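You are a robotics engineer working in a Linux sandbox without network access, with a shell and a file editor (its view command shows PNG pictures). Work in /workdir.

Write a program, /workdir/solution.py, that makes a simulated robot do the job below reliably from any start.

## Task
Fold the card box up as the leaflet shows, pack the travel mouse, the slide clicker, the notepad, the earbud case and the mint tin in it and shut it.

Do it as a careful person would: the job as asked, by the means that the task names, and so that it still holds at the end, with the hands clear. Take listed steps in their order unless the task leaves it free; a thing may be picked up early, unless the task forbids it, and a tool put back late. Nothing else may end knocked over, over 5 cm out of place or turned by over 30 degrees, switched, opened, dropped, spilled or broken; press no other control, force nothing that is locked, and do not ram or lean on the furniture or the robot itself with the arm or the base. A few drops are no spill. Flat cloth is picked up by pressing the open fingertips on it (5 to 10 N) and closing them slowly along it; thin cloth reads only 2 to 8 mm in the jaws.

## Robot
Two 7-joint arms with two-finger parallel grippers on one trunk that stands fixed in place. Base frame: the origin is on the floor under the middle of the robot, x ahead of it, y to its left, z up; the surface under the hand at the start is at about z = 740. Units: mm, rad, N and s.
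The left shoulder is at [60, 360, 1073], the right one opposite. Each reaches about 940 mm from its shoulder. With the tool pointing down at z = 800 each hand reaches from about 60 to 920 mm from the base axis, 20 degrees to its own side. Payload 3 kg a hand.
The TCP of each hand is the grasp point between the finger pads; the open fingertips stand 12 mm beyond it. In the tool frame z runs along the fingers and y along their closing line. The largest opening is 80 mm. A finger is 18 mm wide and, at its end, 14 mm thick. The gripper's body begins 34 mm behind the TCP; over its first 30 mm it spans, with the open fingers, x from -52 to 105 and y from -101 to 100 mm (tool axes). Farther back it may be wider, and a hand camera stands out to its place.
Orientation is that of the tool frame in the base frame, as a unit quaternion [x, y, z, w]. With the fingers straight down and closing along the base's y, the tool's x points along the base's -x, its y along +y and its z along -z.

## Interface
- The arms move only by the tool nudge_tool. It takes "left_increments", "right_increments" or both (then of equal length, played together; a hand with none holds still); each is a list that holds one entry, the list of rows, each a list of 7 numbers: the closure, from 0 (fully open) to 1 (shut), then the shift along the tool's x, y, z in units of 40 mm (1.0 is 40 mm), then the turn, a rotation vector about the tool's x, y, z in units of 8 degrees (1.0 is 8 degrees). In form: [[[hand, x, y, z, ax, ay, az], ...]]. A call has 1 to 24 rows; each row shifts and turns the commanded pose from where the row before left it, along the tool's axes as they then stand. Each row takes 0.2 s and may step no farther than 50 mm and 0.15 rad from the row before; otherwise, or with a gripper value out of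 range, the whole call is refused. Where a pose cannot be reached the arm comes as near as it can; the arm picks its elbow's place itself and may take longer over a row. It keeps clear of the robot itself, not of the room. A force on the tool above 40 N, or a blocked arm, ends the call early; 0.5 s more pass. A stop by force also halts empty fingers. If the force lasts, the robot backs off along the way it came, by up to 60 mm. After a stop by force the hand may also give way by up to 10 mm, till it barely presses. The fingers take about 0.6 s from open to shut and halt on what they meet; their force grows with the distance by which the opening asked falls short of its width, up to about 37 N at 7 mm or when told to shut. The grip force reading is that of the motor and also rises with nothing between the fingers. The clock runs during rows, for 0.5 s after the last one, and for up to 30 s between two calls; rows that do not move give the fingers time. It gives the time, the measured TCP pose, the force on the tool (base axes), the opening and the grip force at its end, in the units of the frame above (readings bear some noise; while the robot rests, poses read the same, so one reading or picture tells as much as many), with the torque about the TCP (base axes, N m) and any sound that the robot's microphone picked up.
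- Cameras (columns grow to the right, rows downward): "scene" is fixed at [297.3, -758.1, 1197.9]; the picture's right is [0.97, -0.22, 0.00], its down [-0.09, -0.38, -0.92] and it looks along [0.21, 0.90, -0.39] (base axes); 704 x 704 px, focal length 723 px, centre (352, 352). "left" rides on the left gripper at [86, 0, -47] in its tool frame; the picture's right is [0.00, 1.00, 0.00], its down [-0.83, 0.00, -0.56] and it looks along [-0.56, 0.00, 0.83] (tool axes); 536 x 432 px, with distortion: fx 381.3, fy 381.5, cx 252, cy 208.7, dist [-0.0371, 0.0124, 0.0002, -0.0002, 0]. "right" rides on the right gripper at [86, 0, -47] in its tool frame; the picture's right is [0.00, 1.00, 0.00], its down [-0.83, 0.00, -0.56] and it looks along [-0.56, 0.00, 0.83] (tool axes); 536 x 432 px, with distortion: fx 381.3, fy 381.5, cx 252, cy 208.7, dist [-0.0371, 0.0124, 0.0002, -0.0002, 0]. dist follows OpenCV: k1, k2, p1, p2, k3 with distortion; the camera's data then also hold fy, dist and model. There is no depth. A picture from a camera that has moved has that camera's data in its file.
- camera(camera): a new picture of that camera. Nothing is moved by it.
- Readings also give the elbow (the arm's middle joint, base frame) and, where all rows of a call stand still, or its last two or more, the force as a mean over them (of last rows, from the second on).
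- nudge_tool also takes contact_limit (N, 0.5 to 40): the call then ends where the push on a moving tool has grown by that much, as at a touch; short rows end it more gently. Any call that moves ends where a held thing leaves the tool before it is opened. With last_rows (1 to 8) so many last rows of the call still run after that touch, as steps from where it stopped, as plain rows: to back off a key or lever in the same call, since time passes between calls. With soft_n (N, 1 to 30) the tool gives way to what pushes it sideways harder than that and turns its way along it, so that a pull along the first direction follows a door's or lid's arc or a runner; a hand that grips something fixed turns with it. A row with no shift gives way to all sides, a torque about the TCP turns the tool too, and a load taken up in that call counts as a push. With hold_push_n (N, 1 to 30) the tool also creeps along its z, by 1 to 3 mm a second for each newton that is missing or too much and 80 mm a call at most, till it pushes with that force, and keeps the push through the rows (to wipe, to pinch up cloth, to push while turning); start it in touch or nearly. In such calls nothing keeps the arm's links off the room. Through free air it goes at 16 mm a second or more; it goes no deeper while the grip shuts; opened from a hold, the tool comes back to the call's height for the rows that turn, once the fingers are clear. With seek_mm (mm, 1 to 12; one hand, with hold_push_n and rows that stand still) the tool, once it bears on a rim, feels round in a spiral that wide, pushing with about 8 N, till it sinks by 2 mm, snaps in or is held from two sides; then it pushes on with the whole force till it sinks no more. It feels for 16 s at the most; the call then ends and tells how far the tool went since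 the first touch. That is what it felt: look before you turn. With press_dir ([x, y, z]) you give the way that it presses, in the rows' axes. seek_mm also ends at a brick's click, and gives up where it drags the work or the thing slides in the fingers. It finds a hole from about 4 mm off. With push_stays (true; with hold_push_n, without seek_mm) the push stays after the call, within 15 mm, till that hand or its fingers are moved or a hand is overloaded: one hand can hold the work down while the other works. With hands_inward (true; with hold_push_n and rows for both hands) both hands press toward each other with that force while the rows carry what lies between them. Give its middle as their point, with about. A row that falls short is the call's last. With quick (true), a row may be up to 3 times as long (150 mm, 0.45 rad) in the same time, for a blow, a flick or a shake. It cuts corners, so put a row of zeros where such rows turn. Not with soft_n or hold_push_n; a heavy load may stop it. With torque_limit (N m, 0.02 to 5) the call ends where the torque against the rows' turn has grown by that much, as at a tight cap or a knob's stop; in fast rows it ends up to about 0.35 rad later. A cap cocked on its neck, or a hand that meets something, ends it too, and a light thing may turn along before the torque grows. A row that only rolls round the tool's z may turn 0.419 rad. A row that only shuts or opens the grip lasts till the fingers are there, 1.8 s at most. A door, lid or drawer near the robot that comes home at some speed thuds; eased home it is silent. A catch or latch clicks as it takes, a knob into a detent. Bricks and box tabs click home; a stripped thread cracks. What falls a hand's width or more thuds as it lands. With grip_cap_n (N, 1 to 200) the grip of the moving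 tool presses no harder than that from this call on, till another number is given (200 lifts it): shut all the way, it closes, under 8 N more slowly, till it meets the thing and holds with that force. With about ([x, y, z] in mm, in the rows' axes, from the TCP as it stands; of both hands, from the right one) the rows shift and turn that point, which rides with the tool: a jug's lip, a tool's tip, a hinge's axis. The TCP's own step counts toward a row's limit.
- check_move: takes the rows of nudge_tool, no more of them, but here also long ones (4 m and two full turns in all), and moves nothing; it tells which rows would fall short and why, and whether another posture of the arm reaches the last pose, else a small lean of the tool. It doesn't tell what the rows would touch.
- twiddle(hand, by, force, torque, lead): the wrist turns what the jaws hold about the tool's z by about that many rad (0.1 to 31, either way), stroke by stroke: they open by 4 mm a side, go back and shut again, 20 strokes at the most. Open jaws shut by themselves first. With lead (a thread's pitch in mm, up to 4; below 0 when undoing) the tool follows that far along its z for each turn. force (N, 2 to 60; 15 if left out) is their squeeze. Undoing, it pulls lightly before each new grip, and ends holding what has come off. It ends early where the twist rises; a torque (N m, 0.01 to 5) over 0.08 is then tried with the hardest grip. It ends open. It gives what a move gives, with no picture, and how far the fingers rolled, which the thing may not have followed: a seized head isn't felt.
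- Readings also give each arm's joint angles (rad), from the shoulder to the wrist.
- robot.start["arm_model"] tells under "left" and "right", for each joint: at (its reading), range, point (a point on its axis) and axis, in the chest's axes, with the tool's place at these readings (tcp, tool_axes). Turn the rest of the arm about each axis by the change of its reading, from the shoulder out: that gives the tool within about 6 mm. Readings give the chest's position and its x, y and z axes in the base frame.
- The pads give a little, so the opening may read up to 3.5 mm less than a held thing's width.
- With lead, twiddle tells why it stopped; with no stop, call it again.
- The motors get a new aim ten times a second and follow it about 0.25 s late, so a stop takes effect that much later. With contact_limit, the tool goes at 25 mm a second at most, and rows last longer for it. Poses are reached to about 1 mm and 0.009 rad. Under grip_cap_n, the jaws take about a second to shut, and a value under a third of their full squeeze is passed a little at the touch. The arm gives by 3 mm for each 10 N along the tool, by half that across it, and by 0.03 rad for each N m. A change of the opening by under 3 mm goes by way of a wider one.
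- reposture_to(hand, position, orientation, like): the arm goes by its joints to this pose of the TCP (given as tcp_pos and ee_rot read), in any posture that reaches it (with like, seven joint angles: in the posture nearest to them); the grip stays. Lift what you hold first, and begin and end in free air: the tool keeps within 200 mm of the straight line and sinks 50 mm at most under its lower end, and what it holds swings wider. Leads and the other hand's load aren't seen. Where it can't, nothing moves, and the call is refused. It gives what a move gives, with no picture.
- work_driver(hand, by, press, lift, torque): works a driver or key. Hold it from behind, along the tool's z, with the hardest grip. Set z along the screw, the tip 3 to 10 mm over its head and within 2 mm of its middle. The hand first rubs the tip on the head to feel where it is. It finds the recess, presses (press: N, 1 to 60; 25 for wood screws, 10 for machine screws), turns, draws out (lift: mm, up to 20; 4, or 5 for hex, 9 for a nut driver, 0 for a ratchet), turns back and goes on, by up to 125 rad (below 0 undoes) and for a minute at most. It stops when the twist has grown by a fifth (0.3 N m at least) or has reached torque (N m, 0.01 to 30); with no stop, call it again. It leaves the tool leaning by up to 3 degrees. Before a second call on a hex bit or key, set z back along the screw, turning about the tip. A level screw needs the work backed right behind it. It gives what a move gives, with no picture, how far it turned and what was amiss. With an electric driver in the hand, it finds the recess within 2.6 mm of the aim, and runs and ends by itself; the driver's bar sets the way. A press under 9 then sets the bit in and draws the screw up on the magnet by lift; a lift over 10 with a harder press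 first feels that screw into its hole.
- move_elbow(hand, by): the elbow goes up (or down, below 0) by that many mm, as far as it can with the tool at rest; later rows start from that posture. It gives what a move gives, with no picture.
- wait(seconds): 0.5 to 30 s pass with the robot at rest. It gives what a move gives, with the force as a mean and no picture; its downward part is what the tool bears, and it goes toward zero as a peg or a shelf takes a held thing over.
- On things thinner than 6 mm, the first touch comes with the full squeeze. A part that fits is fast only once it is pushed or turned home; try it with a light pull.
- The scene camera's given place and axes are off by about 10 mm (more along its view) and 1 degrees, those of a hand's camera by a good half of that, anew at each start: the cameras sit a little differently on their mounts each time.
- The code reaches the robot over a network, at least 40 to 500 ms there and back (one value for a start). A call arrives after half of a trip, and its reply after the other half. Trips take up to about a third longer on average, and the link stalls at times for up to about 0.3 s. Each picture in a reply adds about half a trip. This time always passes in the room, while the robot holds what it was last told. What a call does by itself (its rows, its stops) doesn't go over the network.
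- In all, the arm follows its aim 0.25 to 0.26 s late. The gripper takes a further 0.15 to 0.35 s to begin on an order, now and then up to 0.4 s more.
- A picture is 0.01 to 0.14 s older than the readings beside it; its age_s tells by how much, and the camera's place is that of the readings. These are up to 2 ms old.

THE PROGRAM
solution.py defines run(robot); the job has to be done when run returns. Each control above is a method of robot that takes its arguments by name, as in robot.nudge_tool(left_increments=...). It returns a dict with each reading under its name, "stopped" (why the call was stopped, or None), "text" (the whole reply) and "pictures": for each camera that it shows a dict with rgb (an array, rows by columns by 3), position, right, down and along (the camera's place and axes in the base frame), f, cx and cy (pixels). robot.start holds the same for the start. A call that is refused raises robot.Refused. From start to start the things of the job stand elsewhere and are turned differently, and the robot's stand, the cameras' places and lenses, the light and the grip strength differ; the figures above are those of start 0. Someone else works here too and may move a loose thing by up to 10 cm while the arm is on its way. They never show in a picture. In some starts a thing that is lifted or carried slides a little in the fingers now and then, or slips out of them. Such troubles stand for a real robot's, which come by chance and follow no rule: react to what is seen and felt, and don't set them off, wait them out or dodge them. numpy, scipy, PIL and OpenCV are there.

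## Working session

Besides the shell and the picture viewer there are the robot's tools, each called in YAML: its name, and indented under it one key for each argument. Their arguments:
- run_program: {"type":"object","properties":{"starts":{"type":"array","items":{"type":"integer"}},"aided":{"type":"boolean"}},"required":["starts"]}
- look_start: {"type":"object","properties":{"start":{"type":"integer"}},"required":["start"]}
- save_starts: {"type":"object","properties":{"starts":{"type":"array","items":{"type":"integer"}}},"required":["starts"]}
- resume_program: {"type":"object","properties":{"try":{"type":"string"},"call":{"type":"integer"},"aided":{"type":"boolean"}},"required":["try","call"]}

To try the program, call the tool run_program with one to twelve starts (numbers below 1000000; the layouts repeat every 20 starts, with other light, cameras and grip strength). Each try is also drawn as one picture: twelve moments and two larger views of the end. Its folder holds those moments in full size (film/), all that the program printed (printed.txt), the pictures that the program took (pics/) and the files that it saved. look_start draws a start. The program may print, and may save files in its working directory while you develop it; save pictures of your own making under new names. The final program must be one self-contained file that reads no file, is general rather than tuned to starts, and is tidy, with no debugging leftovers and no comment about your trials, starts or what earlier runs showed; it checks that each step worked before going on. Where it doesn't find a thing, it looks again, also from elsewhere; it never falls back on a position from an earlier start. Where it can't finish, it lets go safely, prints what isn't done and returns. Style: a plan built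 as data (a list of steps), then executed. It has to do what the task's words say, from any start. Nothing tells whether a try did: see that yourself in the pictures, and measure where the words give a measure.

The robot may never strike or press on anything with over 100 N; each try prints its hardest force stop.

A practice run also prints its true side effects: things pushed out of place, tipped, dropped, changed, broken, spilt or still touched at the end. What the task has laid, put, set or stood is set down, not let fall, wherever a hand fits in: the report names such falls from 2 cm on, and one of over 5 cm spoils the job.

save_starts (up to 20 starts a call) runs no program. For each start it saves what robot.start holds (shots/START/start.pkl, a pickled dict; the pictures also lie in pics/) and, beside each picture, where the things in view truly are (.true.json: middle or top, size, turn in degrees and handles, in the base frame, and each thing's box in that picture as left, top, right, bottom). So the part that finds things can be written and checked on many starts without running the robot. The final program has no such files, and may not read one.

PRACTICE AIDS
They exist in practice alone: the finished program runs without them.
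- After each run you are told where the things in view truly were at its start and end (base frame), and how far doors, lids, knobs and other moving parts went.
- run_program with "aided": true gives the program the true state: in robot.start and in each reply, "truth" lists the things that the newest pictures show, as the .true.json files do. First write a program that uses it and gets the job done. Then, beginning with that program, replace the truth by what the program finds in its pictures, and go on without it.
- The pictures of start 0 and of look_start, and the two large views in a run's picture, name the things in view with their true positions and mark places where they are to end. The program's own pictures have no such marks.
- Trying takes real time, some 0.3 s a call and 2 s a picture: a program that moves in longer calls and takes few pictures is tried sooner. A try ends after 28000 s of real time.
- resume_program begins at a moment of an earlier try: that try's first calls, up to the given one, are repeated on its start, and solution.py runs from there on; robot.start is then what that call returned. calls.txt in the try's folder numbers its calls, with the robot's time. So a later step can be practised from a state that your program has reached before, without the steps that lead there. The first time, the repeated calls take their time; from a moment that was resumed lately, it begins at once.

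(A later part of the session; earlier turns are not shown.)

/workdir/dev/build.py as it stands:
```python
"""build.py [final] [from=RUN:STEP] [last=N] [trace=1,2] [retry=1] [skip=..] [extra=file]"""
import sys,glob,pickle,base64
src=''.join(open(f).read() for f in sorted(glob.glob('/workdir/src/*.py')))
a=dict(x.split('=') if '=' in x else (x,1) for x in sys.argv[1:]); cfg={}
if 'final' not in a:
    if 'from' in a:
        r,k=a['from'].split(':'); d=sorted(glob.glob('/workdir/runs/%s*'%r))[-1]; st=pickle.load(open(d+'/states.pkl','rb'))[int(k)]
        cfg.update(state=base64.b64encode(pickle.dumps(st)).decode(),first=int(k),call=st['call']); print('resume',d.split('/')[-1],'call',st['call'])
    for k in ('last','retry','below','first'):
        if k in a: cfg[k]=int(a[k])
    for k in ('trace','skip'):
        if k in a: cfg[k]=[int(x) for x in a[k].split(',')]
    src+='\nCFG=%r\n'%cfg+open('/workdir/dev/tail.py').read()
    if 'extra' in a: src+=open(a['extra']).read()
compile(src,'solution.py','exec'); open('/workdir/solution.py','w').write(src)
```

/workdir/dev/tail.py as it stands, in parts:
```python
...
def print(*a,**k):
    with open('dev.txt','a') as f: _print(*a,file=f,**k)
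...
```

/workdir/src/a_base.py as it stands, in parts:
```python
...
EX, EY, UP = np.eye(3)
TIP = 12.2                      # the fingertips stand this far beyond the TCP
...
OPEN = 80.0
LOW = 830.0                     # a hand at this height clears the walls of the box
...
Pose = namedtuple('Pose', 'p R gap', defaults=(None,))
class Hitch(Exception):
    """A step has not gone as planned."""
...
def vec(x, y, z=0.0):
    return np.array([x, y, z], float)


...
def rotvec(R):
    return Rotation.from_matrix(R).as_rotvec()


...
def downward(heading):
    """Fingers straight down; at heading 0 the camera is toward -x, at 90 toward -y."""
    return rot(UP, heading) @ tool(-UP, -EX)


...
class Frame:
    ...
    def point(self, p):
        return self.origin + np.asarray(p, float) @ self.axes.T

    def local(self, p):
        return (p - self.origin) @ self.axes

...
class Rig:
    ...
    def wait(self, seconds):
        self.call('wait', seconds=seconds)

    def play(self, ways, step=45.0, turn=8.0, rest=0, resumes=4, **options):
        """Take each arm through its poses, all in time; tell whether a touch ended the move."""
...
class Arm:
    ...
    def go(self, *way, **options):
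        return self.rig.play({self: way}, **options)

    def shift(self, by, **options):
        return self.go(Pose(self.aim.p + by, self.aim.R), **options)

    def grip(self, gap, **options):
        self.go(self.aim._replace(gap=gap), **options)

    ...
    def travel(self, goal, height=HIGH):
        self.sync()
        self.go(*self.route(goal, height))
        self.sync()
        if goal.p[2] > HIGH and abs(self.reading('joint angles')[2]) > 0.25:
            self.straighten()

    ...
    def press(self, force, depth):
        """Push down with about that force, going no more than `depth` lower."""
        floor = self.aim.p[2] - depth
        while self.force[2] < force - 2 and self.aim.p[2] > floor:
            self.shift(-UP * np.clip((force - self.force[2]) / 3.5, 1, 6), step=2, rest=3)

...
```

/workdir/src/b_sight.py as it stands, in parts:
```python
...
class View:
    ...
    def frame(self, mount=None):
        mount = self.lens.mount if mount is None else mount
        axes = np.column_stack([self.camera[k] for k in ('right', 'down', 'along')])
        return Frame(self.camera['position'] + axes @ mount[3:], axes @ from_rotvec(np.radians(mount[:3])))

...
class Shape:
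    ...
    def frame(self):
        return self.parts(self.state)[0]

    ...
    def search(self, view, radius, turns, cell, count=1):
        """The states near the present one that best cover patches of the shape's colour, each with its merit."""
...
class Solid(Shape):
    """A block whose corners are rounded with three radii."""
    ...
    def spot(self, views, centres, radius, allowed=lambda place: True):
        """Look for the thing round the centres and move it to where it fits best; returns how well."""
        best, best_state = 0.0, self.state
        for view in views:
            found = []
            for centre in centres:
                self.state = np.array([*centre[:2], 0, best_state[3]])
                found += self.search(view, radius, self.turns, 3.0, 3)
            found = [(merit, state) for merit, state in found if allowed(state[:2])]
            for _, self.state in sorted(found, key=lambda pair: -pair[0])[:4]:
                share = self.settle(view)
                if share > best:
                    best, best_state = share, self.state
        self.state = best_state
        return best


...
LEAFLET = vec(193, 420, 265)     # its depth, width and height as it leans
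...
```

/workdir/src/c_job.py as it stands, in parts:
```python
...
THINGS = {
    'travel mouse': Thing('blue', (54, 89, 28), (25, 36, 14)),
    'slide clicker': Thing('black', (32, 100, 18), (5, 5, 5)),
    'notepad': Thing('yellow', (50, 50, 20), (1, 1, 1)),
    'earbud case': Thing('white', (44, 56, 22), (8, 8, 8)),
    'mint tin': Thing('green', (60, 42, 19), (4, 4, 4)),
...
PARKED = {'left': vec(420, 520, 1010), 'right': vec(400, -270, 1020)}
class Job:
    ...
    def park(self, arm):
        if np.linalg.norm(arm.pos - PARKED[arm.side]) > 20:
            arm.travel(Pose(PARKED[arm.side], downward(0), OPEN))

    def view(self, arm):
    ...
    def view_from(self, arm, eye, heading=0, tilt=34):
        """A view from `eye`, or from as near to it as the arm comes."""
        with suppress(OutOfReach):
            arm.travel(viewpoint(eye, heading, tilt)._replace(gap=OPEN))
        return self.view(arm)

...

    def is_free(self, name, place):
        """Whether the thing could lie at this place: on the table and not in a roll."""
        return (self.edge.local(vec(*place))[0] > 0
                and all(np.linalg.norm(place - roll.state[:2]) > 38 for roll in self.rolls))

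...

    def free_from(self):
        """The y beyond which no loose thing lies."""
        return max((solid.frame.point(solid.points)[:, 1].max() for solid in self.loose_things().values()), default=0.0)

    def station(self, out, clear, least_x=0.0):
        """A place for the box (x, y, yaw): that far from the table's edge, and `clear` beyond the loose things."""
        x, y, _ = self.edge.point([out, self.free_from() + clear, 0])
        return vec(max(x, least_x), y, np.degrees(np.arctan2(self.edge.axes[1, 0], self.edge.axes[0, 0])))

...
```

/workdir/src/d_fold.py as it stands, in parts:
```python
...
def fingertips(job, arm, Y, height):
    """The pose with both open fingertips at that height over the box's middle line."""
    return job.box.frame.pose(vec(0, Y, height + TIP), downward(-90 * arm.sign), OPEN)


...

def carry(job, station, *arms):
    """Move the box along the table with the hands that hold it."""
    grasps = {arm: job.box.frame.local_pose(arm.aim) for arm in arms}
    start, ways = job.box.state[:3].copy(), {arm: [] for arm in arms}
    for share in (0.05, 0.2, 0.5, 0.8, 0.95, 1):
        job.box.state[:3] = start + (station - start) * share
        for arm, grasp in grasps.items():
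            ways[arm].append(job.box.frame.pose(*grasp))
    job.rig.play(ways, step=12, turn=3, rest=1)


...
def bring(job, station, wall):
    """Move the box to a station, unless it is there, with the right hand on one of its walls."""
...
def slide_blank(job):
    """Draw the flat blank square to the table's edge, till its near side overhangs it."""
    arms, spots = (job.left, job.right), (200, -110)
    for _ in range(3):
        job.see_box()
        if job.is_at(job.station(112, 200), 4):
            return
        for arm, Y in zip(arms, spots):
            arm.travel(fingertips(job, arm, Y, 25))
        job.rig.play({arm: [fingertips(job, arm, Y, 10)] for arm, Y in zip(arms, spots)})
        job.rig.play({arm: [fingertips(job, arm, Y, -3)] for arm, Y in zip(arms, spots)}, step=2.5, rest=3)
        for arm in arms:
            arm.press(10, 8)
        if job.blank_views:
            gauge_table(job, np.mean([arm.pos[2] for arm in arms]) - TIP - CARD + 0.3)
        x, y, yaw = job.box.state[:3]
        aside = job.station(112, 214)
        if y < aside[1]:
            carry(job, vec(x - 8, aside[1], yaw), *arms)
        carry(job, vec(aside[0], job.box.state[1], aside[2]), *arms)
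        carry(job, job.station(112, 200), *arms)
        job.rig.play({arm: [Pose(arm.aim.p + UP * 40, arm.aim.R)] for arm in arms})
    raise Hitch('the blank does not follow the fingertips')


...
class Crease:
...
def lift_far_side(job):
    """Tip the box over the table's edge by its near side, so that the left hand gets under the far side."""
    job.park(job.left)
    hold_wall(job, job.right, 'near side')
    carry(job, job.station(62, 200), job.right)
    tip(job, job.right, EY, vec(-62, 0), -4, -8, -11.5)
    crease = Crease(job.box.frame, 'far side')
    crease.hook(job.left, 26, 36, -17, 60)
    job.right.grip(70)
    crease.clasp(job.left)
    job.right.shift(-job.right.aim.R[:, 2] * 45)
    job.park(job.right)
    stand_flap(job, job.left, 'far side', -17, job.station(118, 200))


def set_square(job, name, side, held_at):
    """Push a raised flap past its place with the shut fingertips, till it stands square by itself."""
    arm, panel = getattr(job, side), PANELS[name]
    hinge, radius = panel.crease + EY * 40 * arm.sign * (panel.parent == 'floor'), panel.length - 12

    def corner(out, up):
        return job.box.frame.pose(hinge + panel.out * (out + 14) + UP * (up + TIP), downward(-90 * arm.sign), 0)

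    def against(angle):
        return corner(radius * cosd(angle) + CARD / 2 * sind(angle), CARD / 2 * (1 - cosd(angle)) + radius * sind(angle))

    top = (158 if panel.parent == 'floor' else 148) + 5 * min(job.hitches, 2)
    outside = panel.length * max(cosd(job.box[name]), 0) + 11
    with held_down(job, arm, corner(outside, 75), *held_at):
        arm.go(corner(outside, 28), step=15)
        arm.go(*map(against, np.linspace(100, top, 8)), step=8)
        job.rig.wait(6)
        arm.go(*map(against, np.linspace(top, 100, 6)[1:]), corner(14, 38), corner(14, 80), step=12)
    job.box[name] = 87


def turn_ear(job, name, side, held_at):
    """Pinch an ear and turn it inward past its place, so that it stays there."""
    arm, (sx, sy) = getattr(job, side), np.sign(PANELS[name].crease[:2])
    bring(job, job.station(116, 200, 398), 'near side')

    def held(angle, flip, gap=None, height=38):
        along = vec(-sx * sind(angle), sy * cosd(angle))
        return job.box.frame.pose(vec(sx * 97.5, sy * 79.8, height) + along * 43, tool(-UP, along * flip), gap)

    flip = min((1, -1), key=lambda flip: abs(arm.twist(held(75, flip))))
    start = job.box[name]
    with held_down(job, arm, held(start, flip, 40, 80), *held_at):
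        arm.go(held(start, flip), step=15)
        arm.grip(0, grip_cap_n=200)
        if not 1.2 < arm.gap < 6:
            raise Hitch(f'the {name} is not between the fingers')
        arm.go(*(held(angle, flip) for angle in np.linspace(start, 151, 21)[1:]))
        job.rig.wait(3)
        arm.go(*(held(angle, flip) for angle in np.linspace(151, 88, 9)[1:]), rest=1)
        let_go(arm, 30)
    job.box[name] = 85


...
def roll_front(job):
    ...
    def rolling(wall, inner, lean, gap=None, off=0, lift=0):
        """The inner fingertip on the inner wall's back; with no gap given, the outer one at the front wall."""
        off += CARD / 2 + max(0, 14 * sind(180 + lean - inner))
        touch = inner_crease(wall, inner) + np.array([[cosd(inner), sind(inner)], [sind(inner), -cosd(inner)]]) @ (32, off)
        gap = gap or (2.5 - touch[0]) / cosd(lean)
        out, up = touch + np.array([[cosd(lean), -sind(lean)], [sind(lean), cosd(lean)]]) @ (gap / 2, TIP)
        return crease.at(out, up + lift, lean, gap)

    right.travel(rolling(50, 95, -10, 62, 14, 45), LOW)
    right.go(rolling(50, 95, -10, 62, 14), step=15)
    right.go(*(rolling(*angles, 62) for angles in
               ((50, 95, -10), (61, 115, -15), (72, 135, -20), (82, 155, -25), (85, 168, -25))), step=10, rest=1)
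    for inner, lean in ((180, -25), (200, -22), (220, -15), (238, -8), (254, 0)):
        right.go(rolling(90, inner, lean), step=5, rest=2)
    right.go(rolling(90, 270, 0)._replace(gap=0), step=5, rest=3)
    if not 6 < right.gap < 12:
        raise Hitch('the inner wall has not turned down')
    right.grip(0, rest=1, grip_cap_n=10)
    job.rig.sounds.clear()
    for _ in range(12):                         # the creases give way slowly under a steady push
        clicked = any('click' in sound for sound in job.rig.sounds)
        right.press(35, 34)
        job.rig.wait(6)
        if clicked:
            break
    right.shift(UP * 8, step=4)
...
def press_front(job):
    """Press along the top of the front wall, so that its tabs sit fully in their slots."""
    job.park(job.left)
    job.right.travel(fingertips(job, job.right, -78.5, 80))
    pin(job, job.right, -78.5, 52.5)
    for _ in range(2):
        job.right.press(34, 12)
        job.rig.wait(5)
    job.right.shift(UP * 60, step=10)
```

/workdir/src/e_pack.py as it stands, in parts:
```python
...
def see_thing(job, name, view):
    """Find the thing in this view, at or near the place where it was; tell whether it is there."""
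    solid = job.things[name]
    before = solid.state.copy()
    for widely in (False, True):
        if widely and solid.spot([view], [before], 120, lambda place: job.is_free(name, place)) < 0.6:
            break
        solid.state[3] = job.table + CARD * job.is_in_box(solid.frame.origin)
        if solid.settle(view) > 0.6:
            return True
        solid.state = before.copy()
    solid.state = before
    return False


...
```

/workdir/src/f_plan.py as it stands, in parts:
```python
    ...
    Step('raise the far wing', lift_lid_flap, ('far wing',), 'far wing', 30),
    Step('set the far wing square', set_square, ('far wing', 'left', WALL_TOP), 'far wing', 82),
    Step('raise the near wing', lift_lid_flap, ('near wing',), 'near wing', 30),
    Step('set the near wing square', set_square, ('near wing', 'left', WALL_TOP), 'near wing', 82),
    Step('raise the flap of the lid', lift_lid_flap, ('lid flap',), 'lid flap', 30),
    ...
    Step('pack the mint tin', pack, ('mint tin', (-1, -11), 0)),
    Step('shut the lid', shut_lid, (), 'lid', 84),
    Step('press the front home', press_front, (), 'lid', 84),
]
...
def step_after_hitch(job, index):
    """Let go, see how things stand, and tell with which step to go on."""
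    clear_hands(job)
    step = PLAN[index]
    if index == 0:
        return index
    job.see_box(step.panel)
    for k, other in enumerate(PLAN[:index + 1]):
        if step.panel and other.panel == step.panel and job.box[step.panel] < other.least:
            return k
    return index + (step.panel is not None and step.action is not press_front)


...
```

View /workdir/pics/t.png

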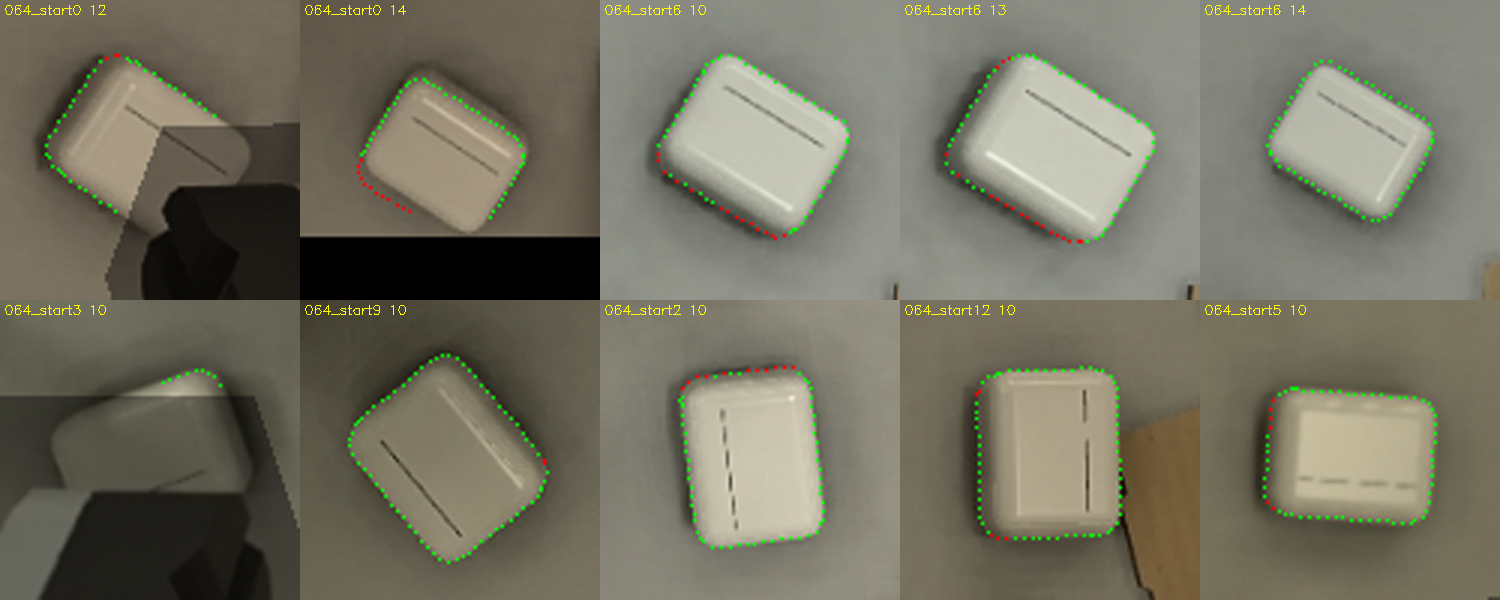

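```bash
cd /workdir; python3 - <<'E'
import re
def sub(f,a,b):
    s=open(f).read(); assert s.count(a)==1,(f,a,s.count(a)); open(f,'w').write(s.replace(a,b))
A,B,C,Dd,E,F=['src/'+n for n in ('a_base.py','b_sight.py','c_job.py','d_fold.py','e_pack.py','f_plan.py')]
sub(A,"np.clip((force - self.force[2]) / 3.5, 1, 6)","np.clip((force - self.force[2]) / 4.5, 1, 5)")
sub(B,"found += self.search(view, radius, self.turns, 3.0, 3)","found += self.search(view, radius, self.turns, 3.0, 3 + radius // 50)")
sub(B,"key=lambda pair: -pair[0])[:4]:","key=lambda pair: -pair[0])[:6]:")
sub(C,'''        if np.linalg.norm(arm.pos - PARKED[arm.side]) > 20:
            arm.travel(Pose(PARKED[arm.side], downward(0), OPEN))
''','''        parked = Pose(PARKED[arm.side], downward(0), OPEN)
        if np.linalg.norm(arm.pos - parked.p) > 20:
            try:
                arm.travel(parked)
            except OutOfReach:                          # the other arm is in the way
                arm.shift(vec(10, 70 * arm.sign, 20))
                arm.travel(parked)
''')
s=open(C).read(); i=s.index("    def is_free("); j=s.index("    def free_from(")
s=s[:i]+'''    def is_free(self, place):
        """Whether a thing could lie at this place: on the table, and not in a roll or on the leaflet."""
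        depth, along, _ = self.leaflet.local(vec(*place))
        return (self.edge.local(vec(*place))[0] > 0 and (depth < 0 or abs(along) > LEAFLET[1] / 2)
                and all(np.linalg.norm(place - roll.state[:2]) > 38 for roll in self.rolls))

    def see_things(self, *names):
        """Find these things, or all that are still to be packed; a doubtful find is looked at from straight above."""
        best = dict.fromkeys(names or (name for name in THINGS if name not in self.packed), 0.4)
        eyes = [self.edge.point(place) for place in ((200, -150, 400), (200, -330, 400), (310, -230, 380), (110, -230, 380),
                                                     (370, -100, 380), (200, -30, 460))]
        if names:
            eyes = [self.things[names[0]].frame.origin + 380 * UP, *eyes, self.box.frame.point(380 * UP)]
        while eyes and min(best.values()) < 0.8:
            eye = eyes.pop(0)
            view = self.view_from(self.right, eye)
            for name in best:
                solid = Solid(*THINGS[name], self.table)
                share = solid.spot([view], [eye], 270, self.is_free)
                if share > best[name] + 0.03:
                    best[name] = share
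                    if share > 0.7:
                        self.things.setdefault(name, solid).state = solid.state
                    if share < 0.8 and np.linalg.norm(solid.state[:2] - eye[:2]) > 50:
                        eyes.insert(0, solid.frame.origin + 380 * UP)
        if min(best.values()) <= 0.7:
            raise Hitch('not found: ' + ', '.join(name for name in best if best[name] <= 0.7))

'''+s[j:]
open(C,'w').write(s)
sub(E,"lambda place: job.is_free(name, place)","job.is_free")
sub(Dd,"def carry(job, station, *arms):","def carry(job, station, *arms, **options):")
sub(Dd,"job.rig.play(ways, step=12, turn=3, rest=1)","job.rig.play(ways, step=12, turn=3, rest=1, **options)")
sub(Dd,'''[fingertips(job, arm, Y, -3)] for arm, Y in zip(arms, spots)}, step=2.5, rest=3)
        for arm in arms:
            arm.press(10, 8)
''','''[fingertips(job, arm, Y, 2)] for arm, Y in zip(arms, spots)}, step=2.5, rest=3)
        for arm in arms:
            arm.press(8, 8)
''')
sub(Dd,'''            carry(job, vec(x - 8, aside[1], yaw), *arms)
        carry(job, vec(aside[0], job.box.state[1], aside[2]), *arms)
        carry(job, job.station(112, 200), *arms)
''','''            carry(job, vec(x - 8, aside[1], yaw), *arms, hold_push_n=7)
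        carry(job, vec(aside[0], job.box.state[1], aside[2]), *arms, hold_push_n=7)
        carry(job, job.station(112, 200), *arms, hold_push_n=7)
''')
sub(Dd,"    job.right.shift(-job.right.aim.R[:, 2] * 45)\n    job.park(job.right)\n","    job.right.go(Pose(job.right.aim.p + vec(0, -60, 50), job.box.frame.axes @ downward(90)))\n    job.park(job.right)\n")
sub(Dd,"top = (158 if panel.parent == 'floor' else 148) + 5 * min(job.hitches, 2)","top = 158 + 4 * min(job.hitches, 2)")
sub(Dd,"bring(job, job.station(116, 200, 398), 'near side')","bring(job, job.station(116, 200, 432 if arm is job.left and sx < 0 else 398), 'near side')")
s=open(Dd).read(); i=s.index("    right.travel(rolling(50, 95"); j=s.index("    right.grip(0, rest=1, grip_cap_n=10)")
s=s[:i]+'''    bend = job.box['wall top'] + job.box['inner wall']
    first = max(95, 50 + bend)
    right.travel(rolling(50, first, -10, 62, 14, 45), LOW)
    right.go(rolling(50, first, -10, 62, 14), step=15)
    right.go(*(rolling(wall, max(inner, wall + bend + 8), lean, 62) for wall, inner, lean in
               ((50, 95, -10), (61, 115, -15), (72, 135, -20), (82, 155, -25), (85, 168, -25))), step=10, rest=1)
    for inner, lean in ((180, -25), (200, -22), (220, -15), (238, -8), (254, 0)):
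        right.go(rolling(90, max(inner, 98 + bend), lean), step=5, rest=2)
    right.go(rolling(90, 270, 0)._replace(gap=0), step=5, rest=3)
    for _ in range(4):
        if right.gap > 11:
            job.rig.wait(2)
    if not 6 < right.gap < 12:
        raise Hitch('the inner wall has not turned down')
'''+s[j:]
open(Dd,'w').write(s)
sub(Dd,'''    """Press along the top of the front wall, so that its tabs sit fully in their slots."""
    job.park(job.left)
    job.right.travel(fingertips(job, job.right, -78.5, 80))
''','''    """Press along the top of the front wall, so that its tabs sit fully in their slots, and feel that the lid is down."""
    job.park(job.left)
    job.right.travel(fingertips(job, job.right, -78.5, 80))
''')
sub(Dd,'''    job.right.shift(UP * 60, step=10)
''','''    job.right.shift(UP * 30, step=10)
    job.right.go(fingertips(job, job.right, -50, 70))
    job.right.go(fingertips(job, job.right, -50, 40), step=2, contact_limit=2)
    height = job.box.frame.local(job.right.pos)[2] - TIP
    print('lid height', height)
    job.right.shift(UP * 60, step=10)
    if height > 56:
        raise Hitch(f'the lid stands {height - 52:.0f} mm proud')
''')
sub(F,"WALL_TOP), 'far wing', 82)","WALL_TOP), 'far wing', 88)")
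sub(F,"WALL_TOP), 'near wing', 82)","WALL_TOP), 'near wing', 88)")
sub(F,"shut_lid, (), 'lid', 84)","shut_lid, (), 'lid', 78)")
sub(F,"press_front, (), 'lid', 84)","press_front)")
sub(F,"return index + (step.panel is not None and step.action is not press_front)","return index + (step.panel is not None)")
E
cat > dev/x.py <<'E'
def extra(job):
    L=job.left
    def show(t): print(t,(L.pos-L.aim.p).round(1),np.degrees(rotvec(L.aim.R.T@L.ori)).round(1))
    for k in range(2):
        L.go(Pose(vec(450,300,900),downward(-90))); show('fast'); job.rig.wait(1); show('wait'); L.shift(UP*0); show('zero'); L.shift(UP*-5); show('down')
        L.go(Pose(vec(550,100,950),downward(0))); show('fast'); L.shift(UP*0); show('zero'); job.rig.wait(1); show('wait'); L.shift(UP*-5); show('down')
    g=Pose(vec(450,300,850),downward(-90)); L.travel(g); print(L.pos-g.p); L.go(g); show('after travel'); job.rig.wait(1); show('wait')
E
python3 dev/build.py extra=dev/x.py
```

```text
(no output)
```

run_program:
  starts: [1]

```text
start 1: the program ran to its end; ended at 32 s after 19 calls; force stops 0; side effects: none; picture: runs/065_start1/film.png
truly, at the start (base frame, mm): card box middle [503.0, 71.0, 741.0], turned -2.0 degrees; travel mouse middle [437.0, -222.0, 754.0], turned 96.0 degrees; card box inside top [503.0, 72.0, 743.0], turned -2.0 degrees; slide clicker middle [481.0, -319.0, 749.0], turned -73.0 degrees; notepad middle [589.0, -280.0, 750.0], turned -7.0 degrees; earbud case middle [548.0, -168.0, 751.0], turned 71.0 degrees; mint tin middle [671.0, -349.0, 749.0], turned -72.0 degrees; blue bag roll middle [405.0, -475.0, 822.0], turned -90.0 degrees; black bag roll middle [500.0, -475.0, 822.0], turned -90.0 degrees; green bag roll middle [595.0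, -475.0, 822.0], turned -90.0 degrees; box leaflet middle [785.0, -15.0, 873.0], turned -90.0 degrees; rod middle [500.0, -564.0, 760.0], turned -90.0 degrees; rod middle [500.0, -604.0, 760.0], turned -90.0 degrees; card box right side middle [624.0, 66.0, 741.0], turned to 0.0 degrees (shut 90.0, open 0.0); rod rest middle [500.0, -605.0, 751.0], turned 0.0 degrees; card box right front ear middle [620.0, -41.0, 741.0], turned to -0.0 degrees (shut 90.0, open 0.0)
truly, at the end (base frame, mm): card box middle [503.0, 71.0, 741.0], turned -2.0 degrees; travel mouse middle [437.0, -222.0, 754.0], turned 96.0 degrees; card box inside top [503.0, 72.0, 743.0], turned -2.0 degrees; slide clicker middle [481.0, -319.0, 749.0], turned -73.0 degrees; notepad middle [589.0, -280.0, 750.0], turned -7.0 degrees; earbud case middle [548.0, -168.0, 751.0], turned 71.0 degrees; mint tin middle [671.0, -349.0, 749.0], turned -72.0 degrees; card box left lid wing middle [401.0, 285.0, 741.0], turned to 0.0 degrees (shut 90.0, open 0.0); card box lid middle [511.0, 278.0, 741.0], turned to 0.0 degrees (shut 90.0, open 0.0); card box lid flap middle [515.0, 374.0, 741.0], turned to 0.0 degrees (shut 90.0, open 0.0); card box left back ear middle [386.0, 181.0, 741.0], turned to 0.0 degrees (shut 90.0, open 0.0); card box back wall middle [507.0, 177.0, 741.0], turned to -0.0 degrees (shut 90.0, open 0.0); blue bag roll middle [405.0, -475.0, 822.0], turned -90.0 degrees; card box right lid wing middle [622.0, 277.0, 741.0], turned to 0.0 degrees (shut 90.0, open 0.0); black bag roll middle [500.0, -475.0, 822.0], turned -90.0 degrees; card box right back ear middle [628.0, 172.0, 741.0], turned to 0.0 degrees (shut 90.0, open 0.0)
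truly, parts that move: card box right side turns from 90 (shut) to 0 (open) degrees: 0 at the start, 0 to 0 on the way, 0 at the end; card box right front ear turns from 90 (shut) to 0 (open) degrees: -0 at the start, -0 to -0 on the way, -0 at the end; card box left lid wing turns from 90 (shut) to 0 (open) degrees: 0 at the start, 0 to 0 on the way, 0 at the end; card box lid turns from 90 (shut) to 0 (open) degrees: 0 at the start, 0 to 0 on the way, 0 at the end; card box lid flap turns from 90 (shut) to 0 (open) degrees: 0 at the start, 0 to 0 on the way, 0 at the end; card box left back ear turns from 90 (shut) to 0 (open) degrees: 0 at the start, 0 to 0 on the way, 0 at the end; card box back wall turns from 90 (shut) to 0 (open) degrees: -0 at the start, -0 to -0 on the way, -0 at the end; card box right lid wing turns from 90 (shut) to 0 (open) degrees: 0 at the start, 0 to 0 on the way, 0 at the end
 step -1 hitches []
```

```bash
cd /workdir; cat runs/065_start1/dev.txt; python3 dev/build.py last=4 trace=1 below=30
```

```text
fast [ 0.7 -3.7  0.9] [-0.2 -0.1  0.2]
wait [ 1.1 -3.9  0.8] [-0.2 -0.   0. ]
zero [ 1.1 -3.9  0.8] [-0.2 -0.   0. ]
down [ 0.7 -2.1  1.4] [-0.2 -0.   0. ]
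fast [ 1.2 -0.9  0. ] [-0.1 -0.3 -0.3]
zero [ 0.9 -0.7  0. ] [-0.1 -0.5 -0.1]
wait [ 0.9 -0.7  0. ] [-0.1 -0.3 -0.1]
down [ 0.5 -0.4 -0.3] [-0.1 -0.3 -0.1]
fast [ 0.3  0.6 -1.1] [ 0.  -0.3  0.2]
wait [ 0.3  0.6 -1.3] [ 0.1 -0.2  0. ]
zero [ 0.3  0.6 -1.2] [ 0.1 -0.2  0. ]
down [ 0.6  0.5 -0.5] [ 0.1 -0.2  0. ]
fast [1.9 1.  0.1] [-0.1  0.3 -0.2]
zero [ 1.7  0.9 -0.5] [0.1 0.3 0.1]
wait [ 1.7  0.9 -0.5] [0.1 0.3 0.1]
down [ 1.7  0.8 -0.5] [0.1 0.3 0.1]
[-0.2 -1.  -2.7]
after travel [ 0.4 -0.4  1.3] [-0.2 -0.2 -0.2]
wait [ 0.3 -0.4  1.2] [-0.1 -0.2 -0.2]
end t=32 real 26 table 740.0 
```

run_program:
  starts: [3,6,9,19,0,12]
  aided: true

```text
start 3: the program ran to its end; ended at 353 s after 160 calls; force stops 2, the hardest at 40 N; side effects: none; picture: runs/066_start3/film.png
truly, at the start (base frame, mm): card box middle [519.0, 117.0, 741.0], turned 23.0 degrees; travel mouse middle [457.0, -170.0, 754.0], turned -70.0 degrees; card box inside top [519.0, 119.0, 743.0], turned 23.0 degrees; slide clicker middle [628.0, -242.0, 749.0], turned 111.0 degrees; notepad middle [514.0, -264.0, 750.0], turned 79.0 degrees; earbud case middle [683.0, -330.0, 751.0], turned -70.0 degrees; mint tin middle [629.0, -139.0, 749.0], turned 54.0 degrees; blue bag roll middle [455.0, -425.0, 822.0], turned -90.0 degrees; black bag roll middle [550.0, -425.0, 822.0], turned -90.0 degrees; card box front wall middle [561.0, 19.0, 741.0], turned to -0.0 degrees (shut 90.0, open 0.0); card box wall top middle [572.0, -6.0, 741.0], turned to 0.0 degrees (shut 90.0, open 0.0); card box left side middle [408.0, 70.0, 741.0], turned to 0.0 degrees (shut 90.0, open 0.0); card box right side middle [631.0, 165.0, 741.0], turned to 0.0 degrees (shut 90.0, open 0.0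); card box back wall middle [478.0, 215.0, 741.0], turned to -0.0 degrees (shut 90.0, open 0.0); card box inner wall middle [583.0, -31.0, 741.0], turned to 0.0 degrees (shut 90.0, open 0.0); card box left front ear middle [450.0, -29.0, 741.0], turned to -0.0 degrees (shut 90.0, open 0.0)
truly, at the end (base frame, mm): card box middle [460.0, 98.0, 742.0], turned 0.0 degrees; travel mouse middle [457.0, -170.0, 754.0], turned -70.0 degrees; card box inside top [460.0, 100.0, 743.0], turned 0.0 degrees; slide clicker middle [628.0, -242.0, 749.0], turned 111.0 degrees; notepad middle [514.0, -264.0, 750.0], turned 79.0 degrees; earbud case middle [683.0, -330.0, 751.0], turned -70.0 degrees; mint tin middle [629.0, -139.0, 749.0], turned 54.0 degrees; blue bag roll middle [455.0, -425.0, 822.0], turned -90.0 degrees; card box right back ear middle [560.0, 204.0, 766.0], turned to -1.7 degrees (shut 90.0, open 0.0); card box right side middle [560.0, 99.0, 766.0], turned to 83.7 degrees (shut 90.0, open 0.0); card box back wall middle [460.0, 205.0, 741.0], turned to 0.0 degrees (shut 90.0, open 0.0); black bag roll middle [550.0, -425.0, 822.0], turned -90.0 degrees; card box left back ear middle [360.0, 204.0, 766.0], turned to -0.8 degrees (shut 90.0, open 0.0); card box left side middle [360.0, 98.0, 766.0], turned to 82.0 degrees (shut 90.0, open 0.0); card box right front ear middle [560.0, -9.0, 766.0], turned to -0.5 degrees (shut 90.0, open 0.0); card box lid middle [460.0, 306.0, 741.0], turned to -0.0 degrees (shut 90.0, open 0.0)
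truly, parts that move: card box front wall turns from 90 (shut) to 0 (open) degrees: -0 at the start, -0.2 to 0.2 on the way, 0 at the end; card box wall top turns from 90 (shut) to 0 (open) degrees: 0 at the start, -0.1 to 0.6 on the way, -0.1 at the end; card box left side turns from 90 (shut) to 0 (open) degrees: 0 at the start, 0 to 141.2 on the way, 82 at the end; card box right side turns from 90 (shut) to 0 (open) degrees: 0 at the start, 0 to 143.2 on the way, 83.7 at the end; card box back wall turns from 90 (shut) to 0 (open) degrees: -0 at the start, -0.2 to 0.1 on the way, 0 at the end; card box inner wall turns from 90 (shut) to 0 (open) degrees: 0 at the start, 0 to 0.1 on the way, 0.1 at the end; card box left front ear turns from 90 (shut) to 0 (open) degrees: -0 at the start, -10.6 to 0.1 on the way, -0.7 at the end; card box right front ear turns from 90 (shut) to 0 (open) degrees: -0 at the start, -14.9 to 0.3 on the way, -0.5 at the end
 step 5 hitches [1, 1]

start 6: the program ran to its end; ended at 407 s after 191 calls; force stops 0; side effects: none; picture: runs/066_start6/film.png
truly, at the start (base frame, mm): card box middle [469.0, 188.0, 741.0], turned -5.0 degrees; travel mouse middle [541.0, -193.0, 754.0], turned 93.0 degrees; card box inside top [470.0, 190.0, 743.0], turned -5.0 degrees; slide clicker middle [371.0, -218.0, 749.0], turned 165.0 degrees; notepad middle [664.0, -99.0, 750.0], turned -86.0 degrees; earbud case middle [319.0, -42.0, 751.0], turned 59.0 degrees; mint tin middle [422.0, -87.0, 749.0], turned 124.0 degrees; green bag roll middle [545.0, -325.0, 822.0], turned -90.0 degrees; black bag roll middle [450.0, -325.0, 822.0], turned -90.0 degrees; box leaflet middle [714.0, 194.0, 873.0], turned -93.0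 degrees; blue bag roll middle [355.0, -325.0, 822.0], turned -90.0 degrees; card box right side middle [590.0, 178.0, 741.0], turned to 0.0 degrees (shut 90.0, open 0.0); card box right back ear middle [599.0, 283.0, 741.0], turned to 0.0 degrees (shut 90.0, open 0.0); rod middle [450.0, -414.0, 760.0], turned -90.0 degrees; card box right front ear middle [581.0, 71.0, 741.0], turned to -0.0 degrees (shut 90.0, open 0.0); card box back wall middle [478.0, 294.0, 741.0], turned to -0.0 degrees (shut 90.0, open 0.0)
truly, at the end (base frame, mm): card box middle [356.0, 193.0, 742.0], turned 0.0 degrees; travel mouse middle [541.0, -193.0, 754.0], turned 93.0 degrees; card box inside top [356.0, 194.0, 743.0], turned 0.0 degrees; slide clicker middle [371.0, -218.0, 749.0], turned 165.0 degrees; notepad middle [664.0, -99.0, 750.0], turned -86.0 degrees; earbud case middle [319.0, -42.0, 751.0], turned 59.0 degrees; mint tin middle [422.0, -87.0, 749.0], turned 124.0 degrees; blue bag roll middle [355.0, -325.0, 822.0], turned -90.0 degrees; black bag roll middle [450.0, -325.0, 822.0], turned -90.0 degrees; green bag roll middle [545.0, -325.0, 822.0], turned -90.0 degrees; card box right back ear middle [457.0, 299.0, 766.0], turned to -6.4 degrees (shut 90.0, open 0.0); card box right side middle [455.0, 193.0, 766.0], turned to 84.7 degrees (shut 90.0, open 0.0); card box back wall middle [356.0, 299.0, 742.0], turned to 0.0 degrees (shut 90.0, open 0.0); card box left back ear middle [254.0, 298.0, 766.0], turned to -4.7 degrees (shut 90.0, open 0.0); card box left side middle [257.0, 192.0, 766.0], turned to 83.5 degrees (shut 90.0, open 0.0); rod middle [450.0, -414.0, 760.0], turned -90.0 degrees
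truly, parts that move: card box right side turns from 90 (shut) to 0 (open) degrees: 0 at the start, 0 to 145 on the way, 84.7 at the end; card box right back ear turns from 90 (shut) to 0 (open) degrees: 0 at the start, -19.9 to 0.1 on the way, -6.4 at the end; card box right front ear turns from 90 (shut) to 0 (open) degrees: -0 at the start, -19.6 to 0.3 on the way, -6.2 at the end; card box back wall turns from 90 (shut) to 0 (open) degrees: -0 at the start, -0.2 to 0.1 on the way, 0 at the end; card box right lid wing turns from 90 (shut) to 0 (open) degrees: 0 at the start, 0 to 0.8 on the way, 0.8 at the end; card box front wall turns from 90 (shut) to 0 (open) degrees: -0 at the start, -0.2 to 0.2 on the way, -0 at the end; card box left back ear turns from 90 (shut) to 0 (open) degrees: 0 at the start, -4.7 to 0 on the way, -4.7 at the end; card box lid turns from 90 (shut) to 0 (open) degrees: 0 at the start, 0 to 0.1 on the way, 0 at the end
 step 5 hitches [0, 1]

start 9: the program ran to its end; ended at 218 s after 108 calls; force stops 5, the hardest at 40 N; side effects: none; picture: runs/066_start9/film.png
truly, at the start (base frame, mm): card box middle [511.0, 232.0, 741.0], turned 30.0 degrees; travel mouse middle [440.0, -66.0, 754.0], turned 73.0 degrees; card box inside top [510.0, 234.0, 743.0], turned 30.0 degrees; slide clicker middle [630.0, -68.0, 749.0], turned 24.0 degrees; notepad middle [509.0, -196.0, 750.0], turned -55.0 degrees; earbud case middle [711.0, -244.0, 751.0], turned -139.0 degrees; mint tin middle [602.0, -227.0, 749.0], turned -158.0 degrees; black bag roll middle [550.0, -325.0, 822.0], turned -90.0 degrees; blue bag roll middle [455.0, -325.0, 822.0], turned -90.0 degrees; green bag roll middle [645.0, -325.0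, 822.0], turned -90.0 degrees; card box back wall middle [458.0, 325.0, 741.0], turned to -0.0 degrees (shut 90.0, open 0.0); rod middle [550.0, -414.0, 760.0], turned -90.0 degrees; card box left side middle [406.0, 172.0, 741.0], turned to 0.0 degrees (shut 90.0, open 0.0); card box front wall middle [564.0, 140.0, 741.0], turned to -0.0 degrees (shut 90.0, open 0.0); card box right side middle [616.0, 293.0, 741.0], turned to 0.0 degrees (shut 90.0, open 0.0); card box left back ear middle [353.0, 264.0, 741.0], turned to 0.0 degrees (shut 90.0, open 0.0)
truly, at the end (base frame, mm): card box middle [491.0, 232.0, 742.0], turned 22.0 degrees; travel mouse middle [440.0, -66.0, 754.0], turned 73.0 degrees; card box inside top [490.0, 233.0, 743.0], turned 22.0 degrees; slide clicker middle [630.0, -68.0, 749.0], turned 24.0 degrees; notepad middle [509.0, -196.0, 750.0], turned -55.0 degrees; earbud case middle [711.0, -244.0, 751.0], turned -139.0 degrees; mint tin middle [602.0, -227.0, 749.0], turned -158.0 degrees; blue bag roll middle [455.0, -325.0, 822.0], turned -90.0 degrees; black bag roll middle [550.0, -325.0, 822.0], turned -90.0 degrees; card box lid flap middle [378.0, 514.0, 742.0], turned to 0.1 degrees (shut 90.0, open 0.0); card box lid middle [414.0, 424.0, 741.0], turned to 0.0 degrees (shut 90.0, open 0.0); card box right lid wing middle [516.0, 468.0, 742.0], turned to 0.2 degrees (shut 90.0, open 0.0); card box left lid wing middle [310.0, 386.0, 742.0], turned to 0.3 degrees (shut 90.0, open 0.0); green bag roll middle [645.0, -325.0, 822.0], turned -90.0 degrees; card box back wall middle [451.0, 331.0, 741.0], turned to 0.0 degrees (shut 90.0, open 0.0); rod middle [550.0, -414.0, 760.0], turned -90.0 degrees
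truly, parts that move: card box back wall turns from 90 (shut) to 0 (open) degrees: -0 at the start, -0 to -0 on the way, 0 at the end; card box left side turns from 90 (shut) to 0 (open) degrees: 0 at the start, 0 to 0 on the way, 0 at the end; card box front wall turns from 90 (shut) to 0 (open) degrees: -0 at the start, -0 to -0 on the way, -0 at the end; card box right side turns from 90 (shut) to 0 (open) degrees: 0 at the start, 0 to 0 on the way, 0 at the end; card box left back ear turns from 90 (shut) to 0 (open) degrees: 0 at the start, 0 to 0 on the way, 0 at the end; card box wall top turns from 90 (shut) to 0 (open) degrees: -0 at the start, -0 to 0.3 on the way, 0.3 at the end; card box right back ear turns from 90 (shut) to 0 (open) degrees: 0 at the start, 0 to 0 on the way, 0 at the end; card box left front ear turns from 90 (shut) to 0 (open) degrees: -0 at the start, -0 to -0 on the way, 0 at the end
UNDONE ['raise the near side'] step 1 hitches [1, 1, 1, 1, 1]

start 19: the program ran to its end; ended at 335 s after 158 calls; force stops 2, the hardest at 40 N; side effects: none; picture: runs/066_start19/film.png
truly, at the start (base frame, mm): card box middle [559.0, 243.0, 741.0], turned 26.0 degrees; travel mouse middle [569.0, -60.0, 754.0], turned 80.0 degrees; card box inside top [558.0, 245.0, 743.0], turned 26.0 degrees; slide clicker middle [474.0, -163.0, 749.0], turned -38.0 degrees; notepad middle [668.0, -252.0, 750.0], turned 77.0 degrees; earbud case middle [718.0, -104.0, 751.0], turned -127.0 degrees; mint tin middle [622.0, -161.0, 749.0], turned -145.0 degrees; blue bag roll middle [505.0, -325.0, 822.0], turned -90.0 degrees; black bag roll middle [600.0, -325.0, 822.0], turned -90.0 degrees; green bag roll middle [695.0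, -325.0, 822.0], turned -90.0 degrees; card box left side middle [450.0, 190.0, 741.0], turned to 0.0 degrees (shut 90.0, open 0.0); card box back wall middle [512.0, 339.0, 741.0], turned to -0.0 degrees (shut 90.0, open 0.0); card box left back ear middle [404.0, 285.0, 741.0], turned to 0.0 degrees (shut 90.0, open 0.0); card box front wall middle [606.0, 148.0, 741.0], turned to -0.0 degrees (shut 90.0, open 0.0); rod middle [600.0, -413.0, 760.0], turned -90.0 degrees; card box left front ear middle [497.0, 94.0, 741.0], turned to -0.0 degrees (shut 90.0, open 0.0)
truly, at the end (base frame, mm): card box middle [503.0, 168.0, 742.0], turned 1.0 degrees; travel mouse middle [569.0, -60.0, 754.0], turned 80.0 degrees; card box inside top [503.0, 169.0, 743.0], turned 1.0 degrees; slide clicker middle [474.0, -163.0, 749.0], turned -38.0 degrees; notepad middle [668.0, -252.0, 750.0], turned 77.0 degrees; earbud case middle [718.0, -104.0, 751.0], turned -127.0 degrees; mint tin middle [622.0, -161.0, 749.0], turned -145.0 degrees; blue bag roll middle [505.0, -325.0, 822.0], turned -90.0 degrees; card box right back ear middle [602.0, 275.0, 766.0], turned to -0.6 degrees (shut 90.0, open 0.0); card box right side middle [603.0, 169.0, 766.0], turned to 82.1 degrees (shut 90.0, open 0.0); black bag roll middle [600.0, -325.0, 822.0], turned -90.0 degrees; card box back wall middle [501.0, 274.0, 741.0], turned to 0.0 degrees (shut 90.0, open 0.0); card box left back ear middle [401.0, 272.0, 766.0], turned to -0.4 degrees (shut 90.0, open 0.0); card box left side middle [403.0, 166.0, 766.0], turned to 82.0 degrees (shut 90.0, open 0.0); card box right front ear middle [605.0, 62.0, 766.0], turned to -0.6 degrees (shut 90.0, open 0.0); card box lid middle [500.0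, 375.0, 741.0], turned to 0.0 degrees (shut 90.0, open 0.0)
truly, parts that move: card box left side turns from 90 (shut) to 0 (open) degrees: 0 at the start, 0 to 141.6 on the way, 82 at the end; card box back wall turns from 90 (shut) to 0 (open) degrees: -0 at the start, -0.4 to 0.1 on the way, 0 at the end; card box left back ear turns from 90 (shut) to 0 (open) degrees: 0 at the start, -0.4 to 0.1 on the way, -0.4 at the end; card box front wall turns from 90 (shut) to 0 (open) degrees: -0 at the start, -0.2 to 0.2 on the way, -0 at the end; card box left front ear turns from 90 (shut) to 0 (open) degrees: -0 at the start, -11.4 to 0.7 on the way, -0.5 at the end; card box wall top turns from 90 (shut) to 0 (open) degrees: -0 at the start, -0.1 to 0.4 on the way, -0.1 at the end; card box right side turns from 90 (shut) to 0 (open) degrees: 0 at the start, 0 to 140.5 on the way, 82.1 at the end; card box left lid wing turns from 90 (shut) to 0 (open) degrees: 0 at the start, 0 to 0.3 on the way, 0.3 at the end
 step 5 hitches [1, 1, 2]

start 0: the program ran to its end; ended at 263 s after 123 calls; force stops 0; side effects: none; picture: runs/066_start0/film.png
truly, at the start (base frame, mm): card box middle [408.0, 200.0, 741.0], turned 5.0 degrees; travel mouse middle [330.0, -77.0, 754.0], turned -62.0 degrees; card box inside top [407.0, 201.0, 743.0], turned 5.0 degrees; slide clicker middle [443.0, -216.0, 749.0], turned 157.0 degrees; notepad middle [320.0, -202.0, 750.0], turned -15.0 degrees; earbud case middle [676.0, -76.0, 751.0], turned 56.0 degrees; mint tin middle [521.0, -29.0, 749.0], turned 162.0 degrees; box leaflet middle [702.0, 209.0, 873.0], turned -81.0 degrees; green bag roll middle [545.0, -325.0, 822.0], turned -90.0 degrees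; card box right side middle [528.0, 209.0, 741.0], turned to 0.0 degrees (shut 90.0, open 0.0); card box right front ear middle [537.0, 102.0, 741.0], turned to -0.0 degrees (shut 90.0, open 0.0); black bag roll middle [450.0, -325.0, 822.0], turned -90.0 degrees; card box right back ear middle [520.0, 315.0, 741.0], turned to 0.0 degrees (shut 90.0, open 0.0); card box front wall middle [416.0, 94.0, 741.0], turned to -0.0 degrees (shut 90.0, open 0.0); card box wall top middle [418.0, 66.0, 741.0], turned to -0.0 degrees (shut 90.0, open 0.0); card box back wall middle [399.0, 306.0, 741.0], turned to -0.0 degrees (shut 90.0, open 0.0)
truly, at the end (base frame, mm): card box middle [359.0, 199.0, 742.0], turned 0.0 degrees; travel mouse middle [330.0, -77.0, 754.0], turned -62.0 degrees; card box inside top [359.0, 201.0, 743.0], turned 0.0 degrees; slide clicker middle [443.0, -216.0, 749.0], turned 157.0 degrees; notepad middle [320.0, -202.0, 750.0], turned -15.0 degrees; earbud case middle [676.0, -76.0, 751.0], turned 56.0 degrees; mint tin middle [521.0, -29.0, 749.0], turned 162.0 degrees; blue bag roll middle [355.0, -325.0, 822.0], turned -90.0 degrees; black bag roll middle [450.0, -325.0, 822.0], turned -90.0 degrees; green bag roll middle [545.0, -325.0, 822.0], turned -90.0 degrees; card box right back ear middle [461.0, 305.0, 766.0], turned to -8.2 degrees (shut 90.0, open 0.0); card box right side middle [458.0, 199.0, 766.0], turned to 85.2 degrees (shut 90.0, open 0.0); card box back wall middle [359.0, 306.0, 741.0], turned to 0.0 degrees (shut 90.0, open 0.0); card box left back ear middle [257.0, 305.0, 765.0], turned to -6.7 degrees (shut 90.0, open 0.0); card box left side middle [260.0, 199.0, 766.0], turned to 83.9 degrees (shut 90.0, open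 0.0); rod middle [450.0, -414.0, 760.0], turned -90.0 degrees
truly, parts that move: card box right side turns from 90 (shut) to 0 (open) degrees: 0 at the start, 0 to 146.2 on the way, 85.2 at the end; card box right front ear turns from 90 (shut) to 0 (open) degrees: -0 at the start, -22.9 to 0.6 on the way, -8 at the end; card box right back ear turns from 90 (shut) to 0 (open) degrees: 0 at the start, -23.2 to 0 on the way, -8.2 at the end; card box front wall turns from 90 (shut) to 0 (open) degrees: -0 at the start, -0.1 to 0.3 on the way, -0 at the end; card box wall top turns from 90 (shut) to 0 (open) degrees: -0 at the start, -0.2 to 0.4 on the way, -0.2 at the end; card box back wall turns from 90 (shut) to 0 (open) degrees: -0 at the start, -0.3 to 0.1 on the way, 0 at the end; card box right lid wing turns from 90 (shut) to 0 (open) degrees: 0 at the start, 0 to 0.6 on the way, 0.5 at the end; card box left side turns from 90 (shut) to 0 (open) degrees: 0 at the start, 0 to 145.1 on the way, 83.9 at the end
 step 5 hitches []

start 12: the program ran to its end; ended at 258 s after 161 calls; force stops 0; side effects: none; picture: runs/066_start12/film.png
truly, at the start (base frame, mm): card box middle [441.0, 241.0, 741.0], turned 15.0 degrees; travel mouse middle [337.0, -82.0, 754.0], turned -136.0 degrees; card box inside top [441.0, 242.0, 743.0], turned 15.0 degrees; slide clicker middle [500.0, -197.0, 749.0], turned -113.0 degrees; notepad middle [504.0, 13.0, 750.0], turned 161.0 degrees; earbud case middle [408.0, 13.0, 751.0], turned 2.0 degrees; mint tin middle [294.0, 25.0, 749.0], turned -91.0 degrees; green bag roll middle [545.0, -275.0, 822.0], turned -90.0 degrees; black bag roll middle [450.0, -275.0, 822.0], turned -90.0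 degrees; card box right side middle [559.0, 272.0, 741.0], turned to 0.0 degrees (shut 90.0, open 0.0); blue bag roll middle [355.0, -275.0, 822.0], turned -90.0 degrees; card box right back ear middle [532.0, 374.0, 741.0], turned to 0.0 degrees (shut 90.0, open 0.0); box leaflet middle [719.0, 136.0, 873.0], turned -97.0 degrees; card box right front ear middle [586.0, 168.0, 741.0], turned to -0.0 degrees (shut 90.0, open 0.0); card box back wall middle [414.0, 344.0, 741.0], turned to -0.0 degrees (shut 90.0, open 0.0); card box front wall middle [469.0, 138.0, 741.0], turned to -0.0 degrees (shut 90.0, open 0.0)
truly, at the end (base frame, mm): card box middle [362.0, 255.0, 742.0], turned 0.0 degrees; travel mouse middle [337.0, -82.0, 754.0], turned -136.0 degrees; card box inside top [362.0, 257.0, 743.0], turned 0.0 degrees; slide clicker middle [500.0, -197.0, 749.0], turned -113.0 degrees; notepad middle [504.0, 13.0, 750.0], turned 161.0 degrees; earbud case middle [408.0, 13.0, 751.0], turned 2.0 degrees; mint tin middle [294.0, 25.0, 749.0], turned -91.0 degrees; blue bag roll middle [355.0, -275.0, 822.0], turned -90.0 degrees; black bag roll middle [450.0, -275.0, 822.0], turned -90.0 degrees; green bag roll middle [545.0, -275.0, 822.0], turned -90.0 degrees; card box lid flap middle [361.0, 559.0, 742.0], turned to 0.1 degrees (shut 90.0, open 0.0); card box right lid wing middle [472.0, 466.0, 742.0], turned to 0.2 degrees (shut 90.0, open 0.0); card box lid middle [361.0, 463.0, 741.0], turned to 0.0 degrees (shut 90.0, open 0.0); rod middle [450.0, -364.0, 760.0], turned -90.0 degrees; rod middle [450.0, -404.0, 760.0], turned -90.0 degrees; rod rest middle [450.0, -405.0, 751.0], turned 0.0 degrees
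truly, parts that move: card box right side turns from 90 (shut) to 0 (open) degrees: 0 at the start, 0 to 0.1 on the way, 0.1 at the end; card box right back ear turns from 90 (shut) to 0 (open) degrees: 0 at the start, 0 to 0 on the way, 0 at the end; card box right front ear turns from 90 (shut) to 0 (open) degrees: -0 at the start, -0 to -0 on the way, 0 at the end; card box back wall turns from 90 (shut) to 0 (open) degrees: -0 at the start, -0.1 to -0 on the way, -0 at the end; card box front wall turns from 90 (shut) to 0 (open) degrees: -0 at the start, -0 to -0 on the way, -0 at the end; card box left side turns from 90 (shut) to 0 (open) degrees: 0 at the start, 0 to 0 on the way, 0 at the end; card box left back ear turns from 90 (shut) to 0 (open) degrees: 0 at the start, 0 to 0 on the way, 0 at the end; card box lid turns from 90 (shut) to 0 (open) degrees: 0 at the start, 0 to 0.1 on the way, 0 at the end
UNDONE ['raise the near side'] step 1 hitches [1, 1, 1, 1, 1]
```

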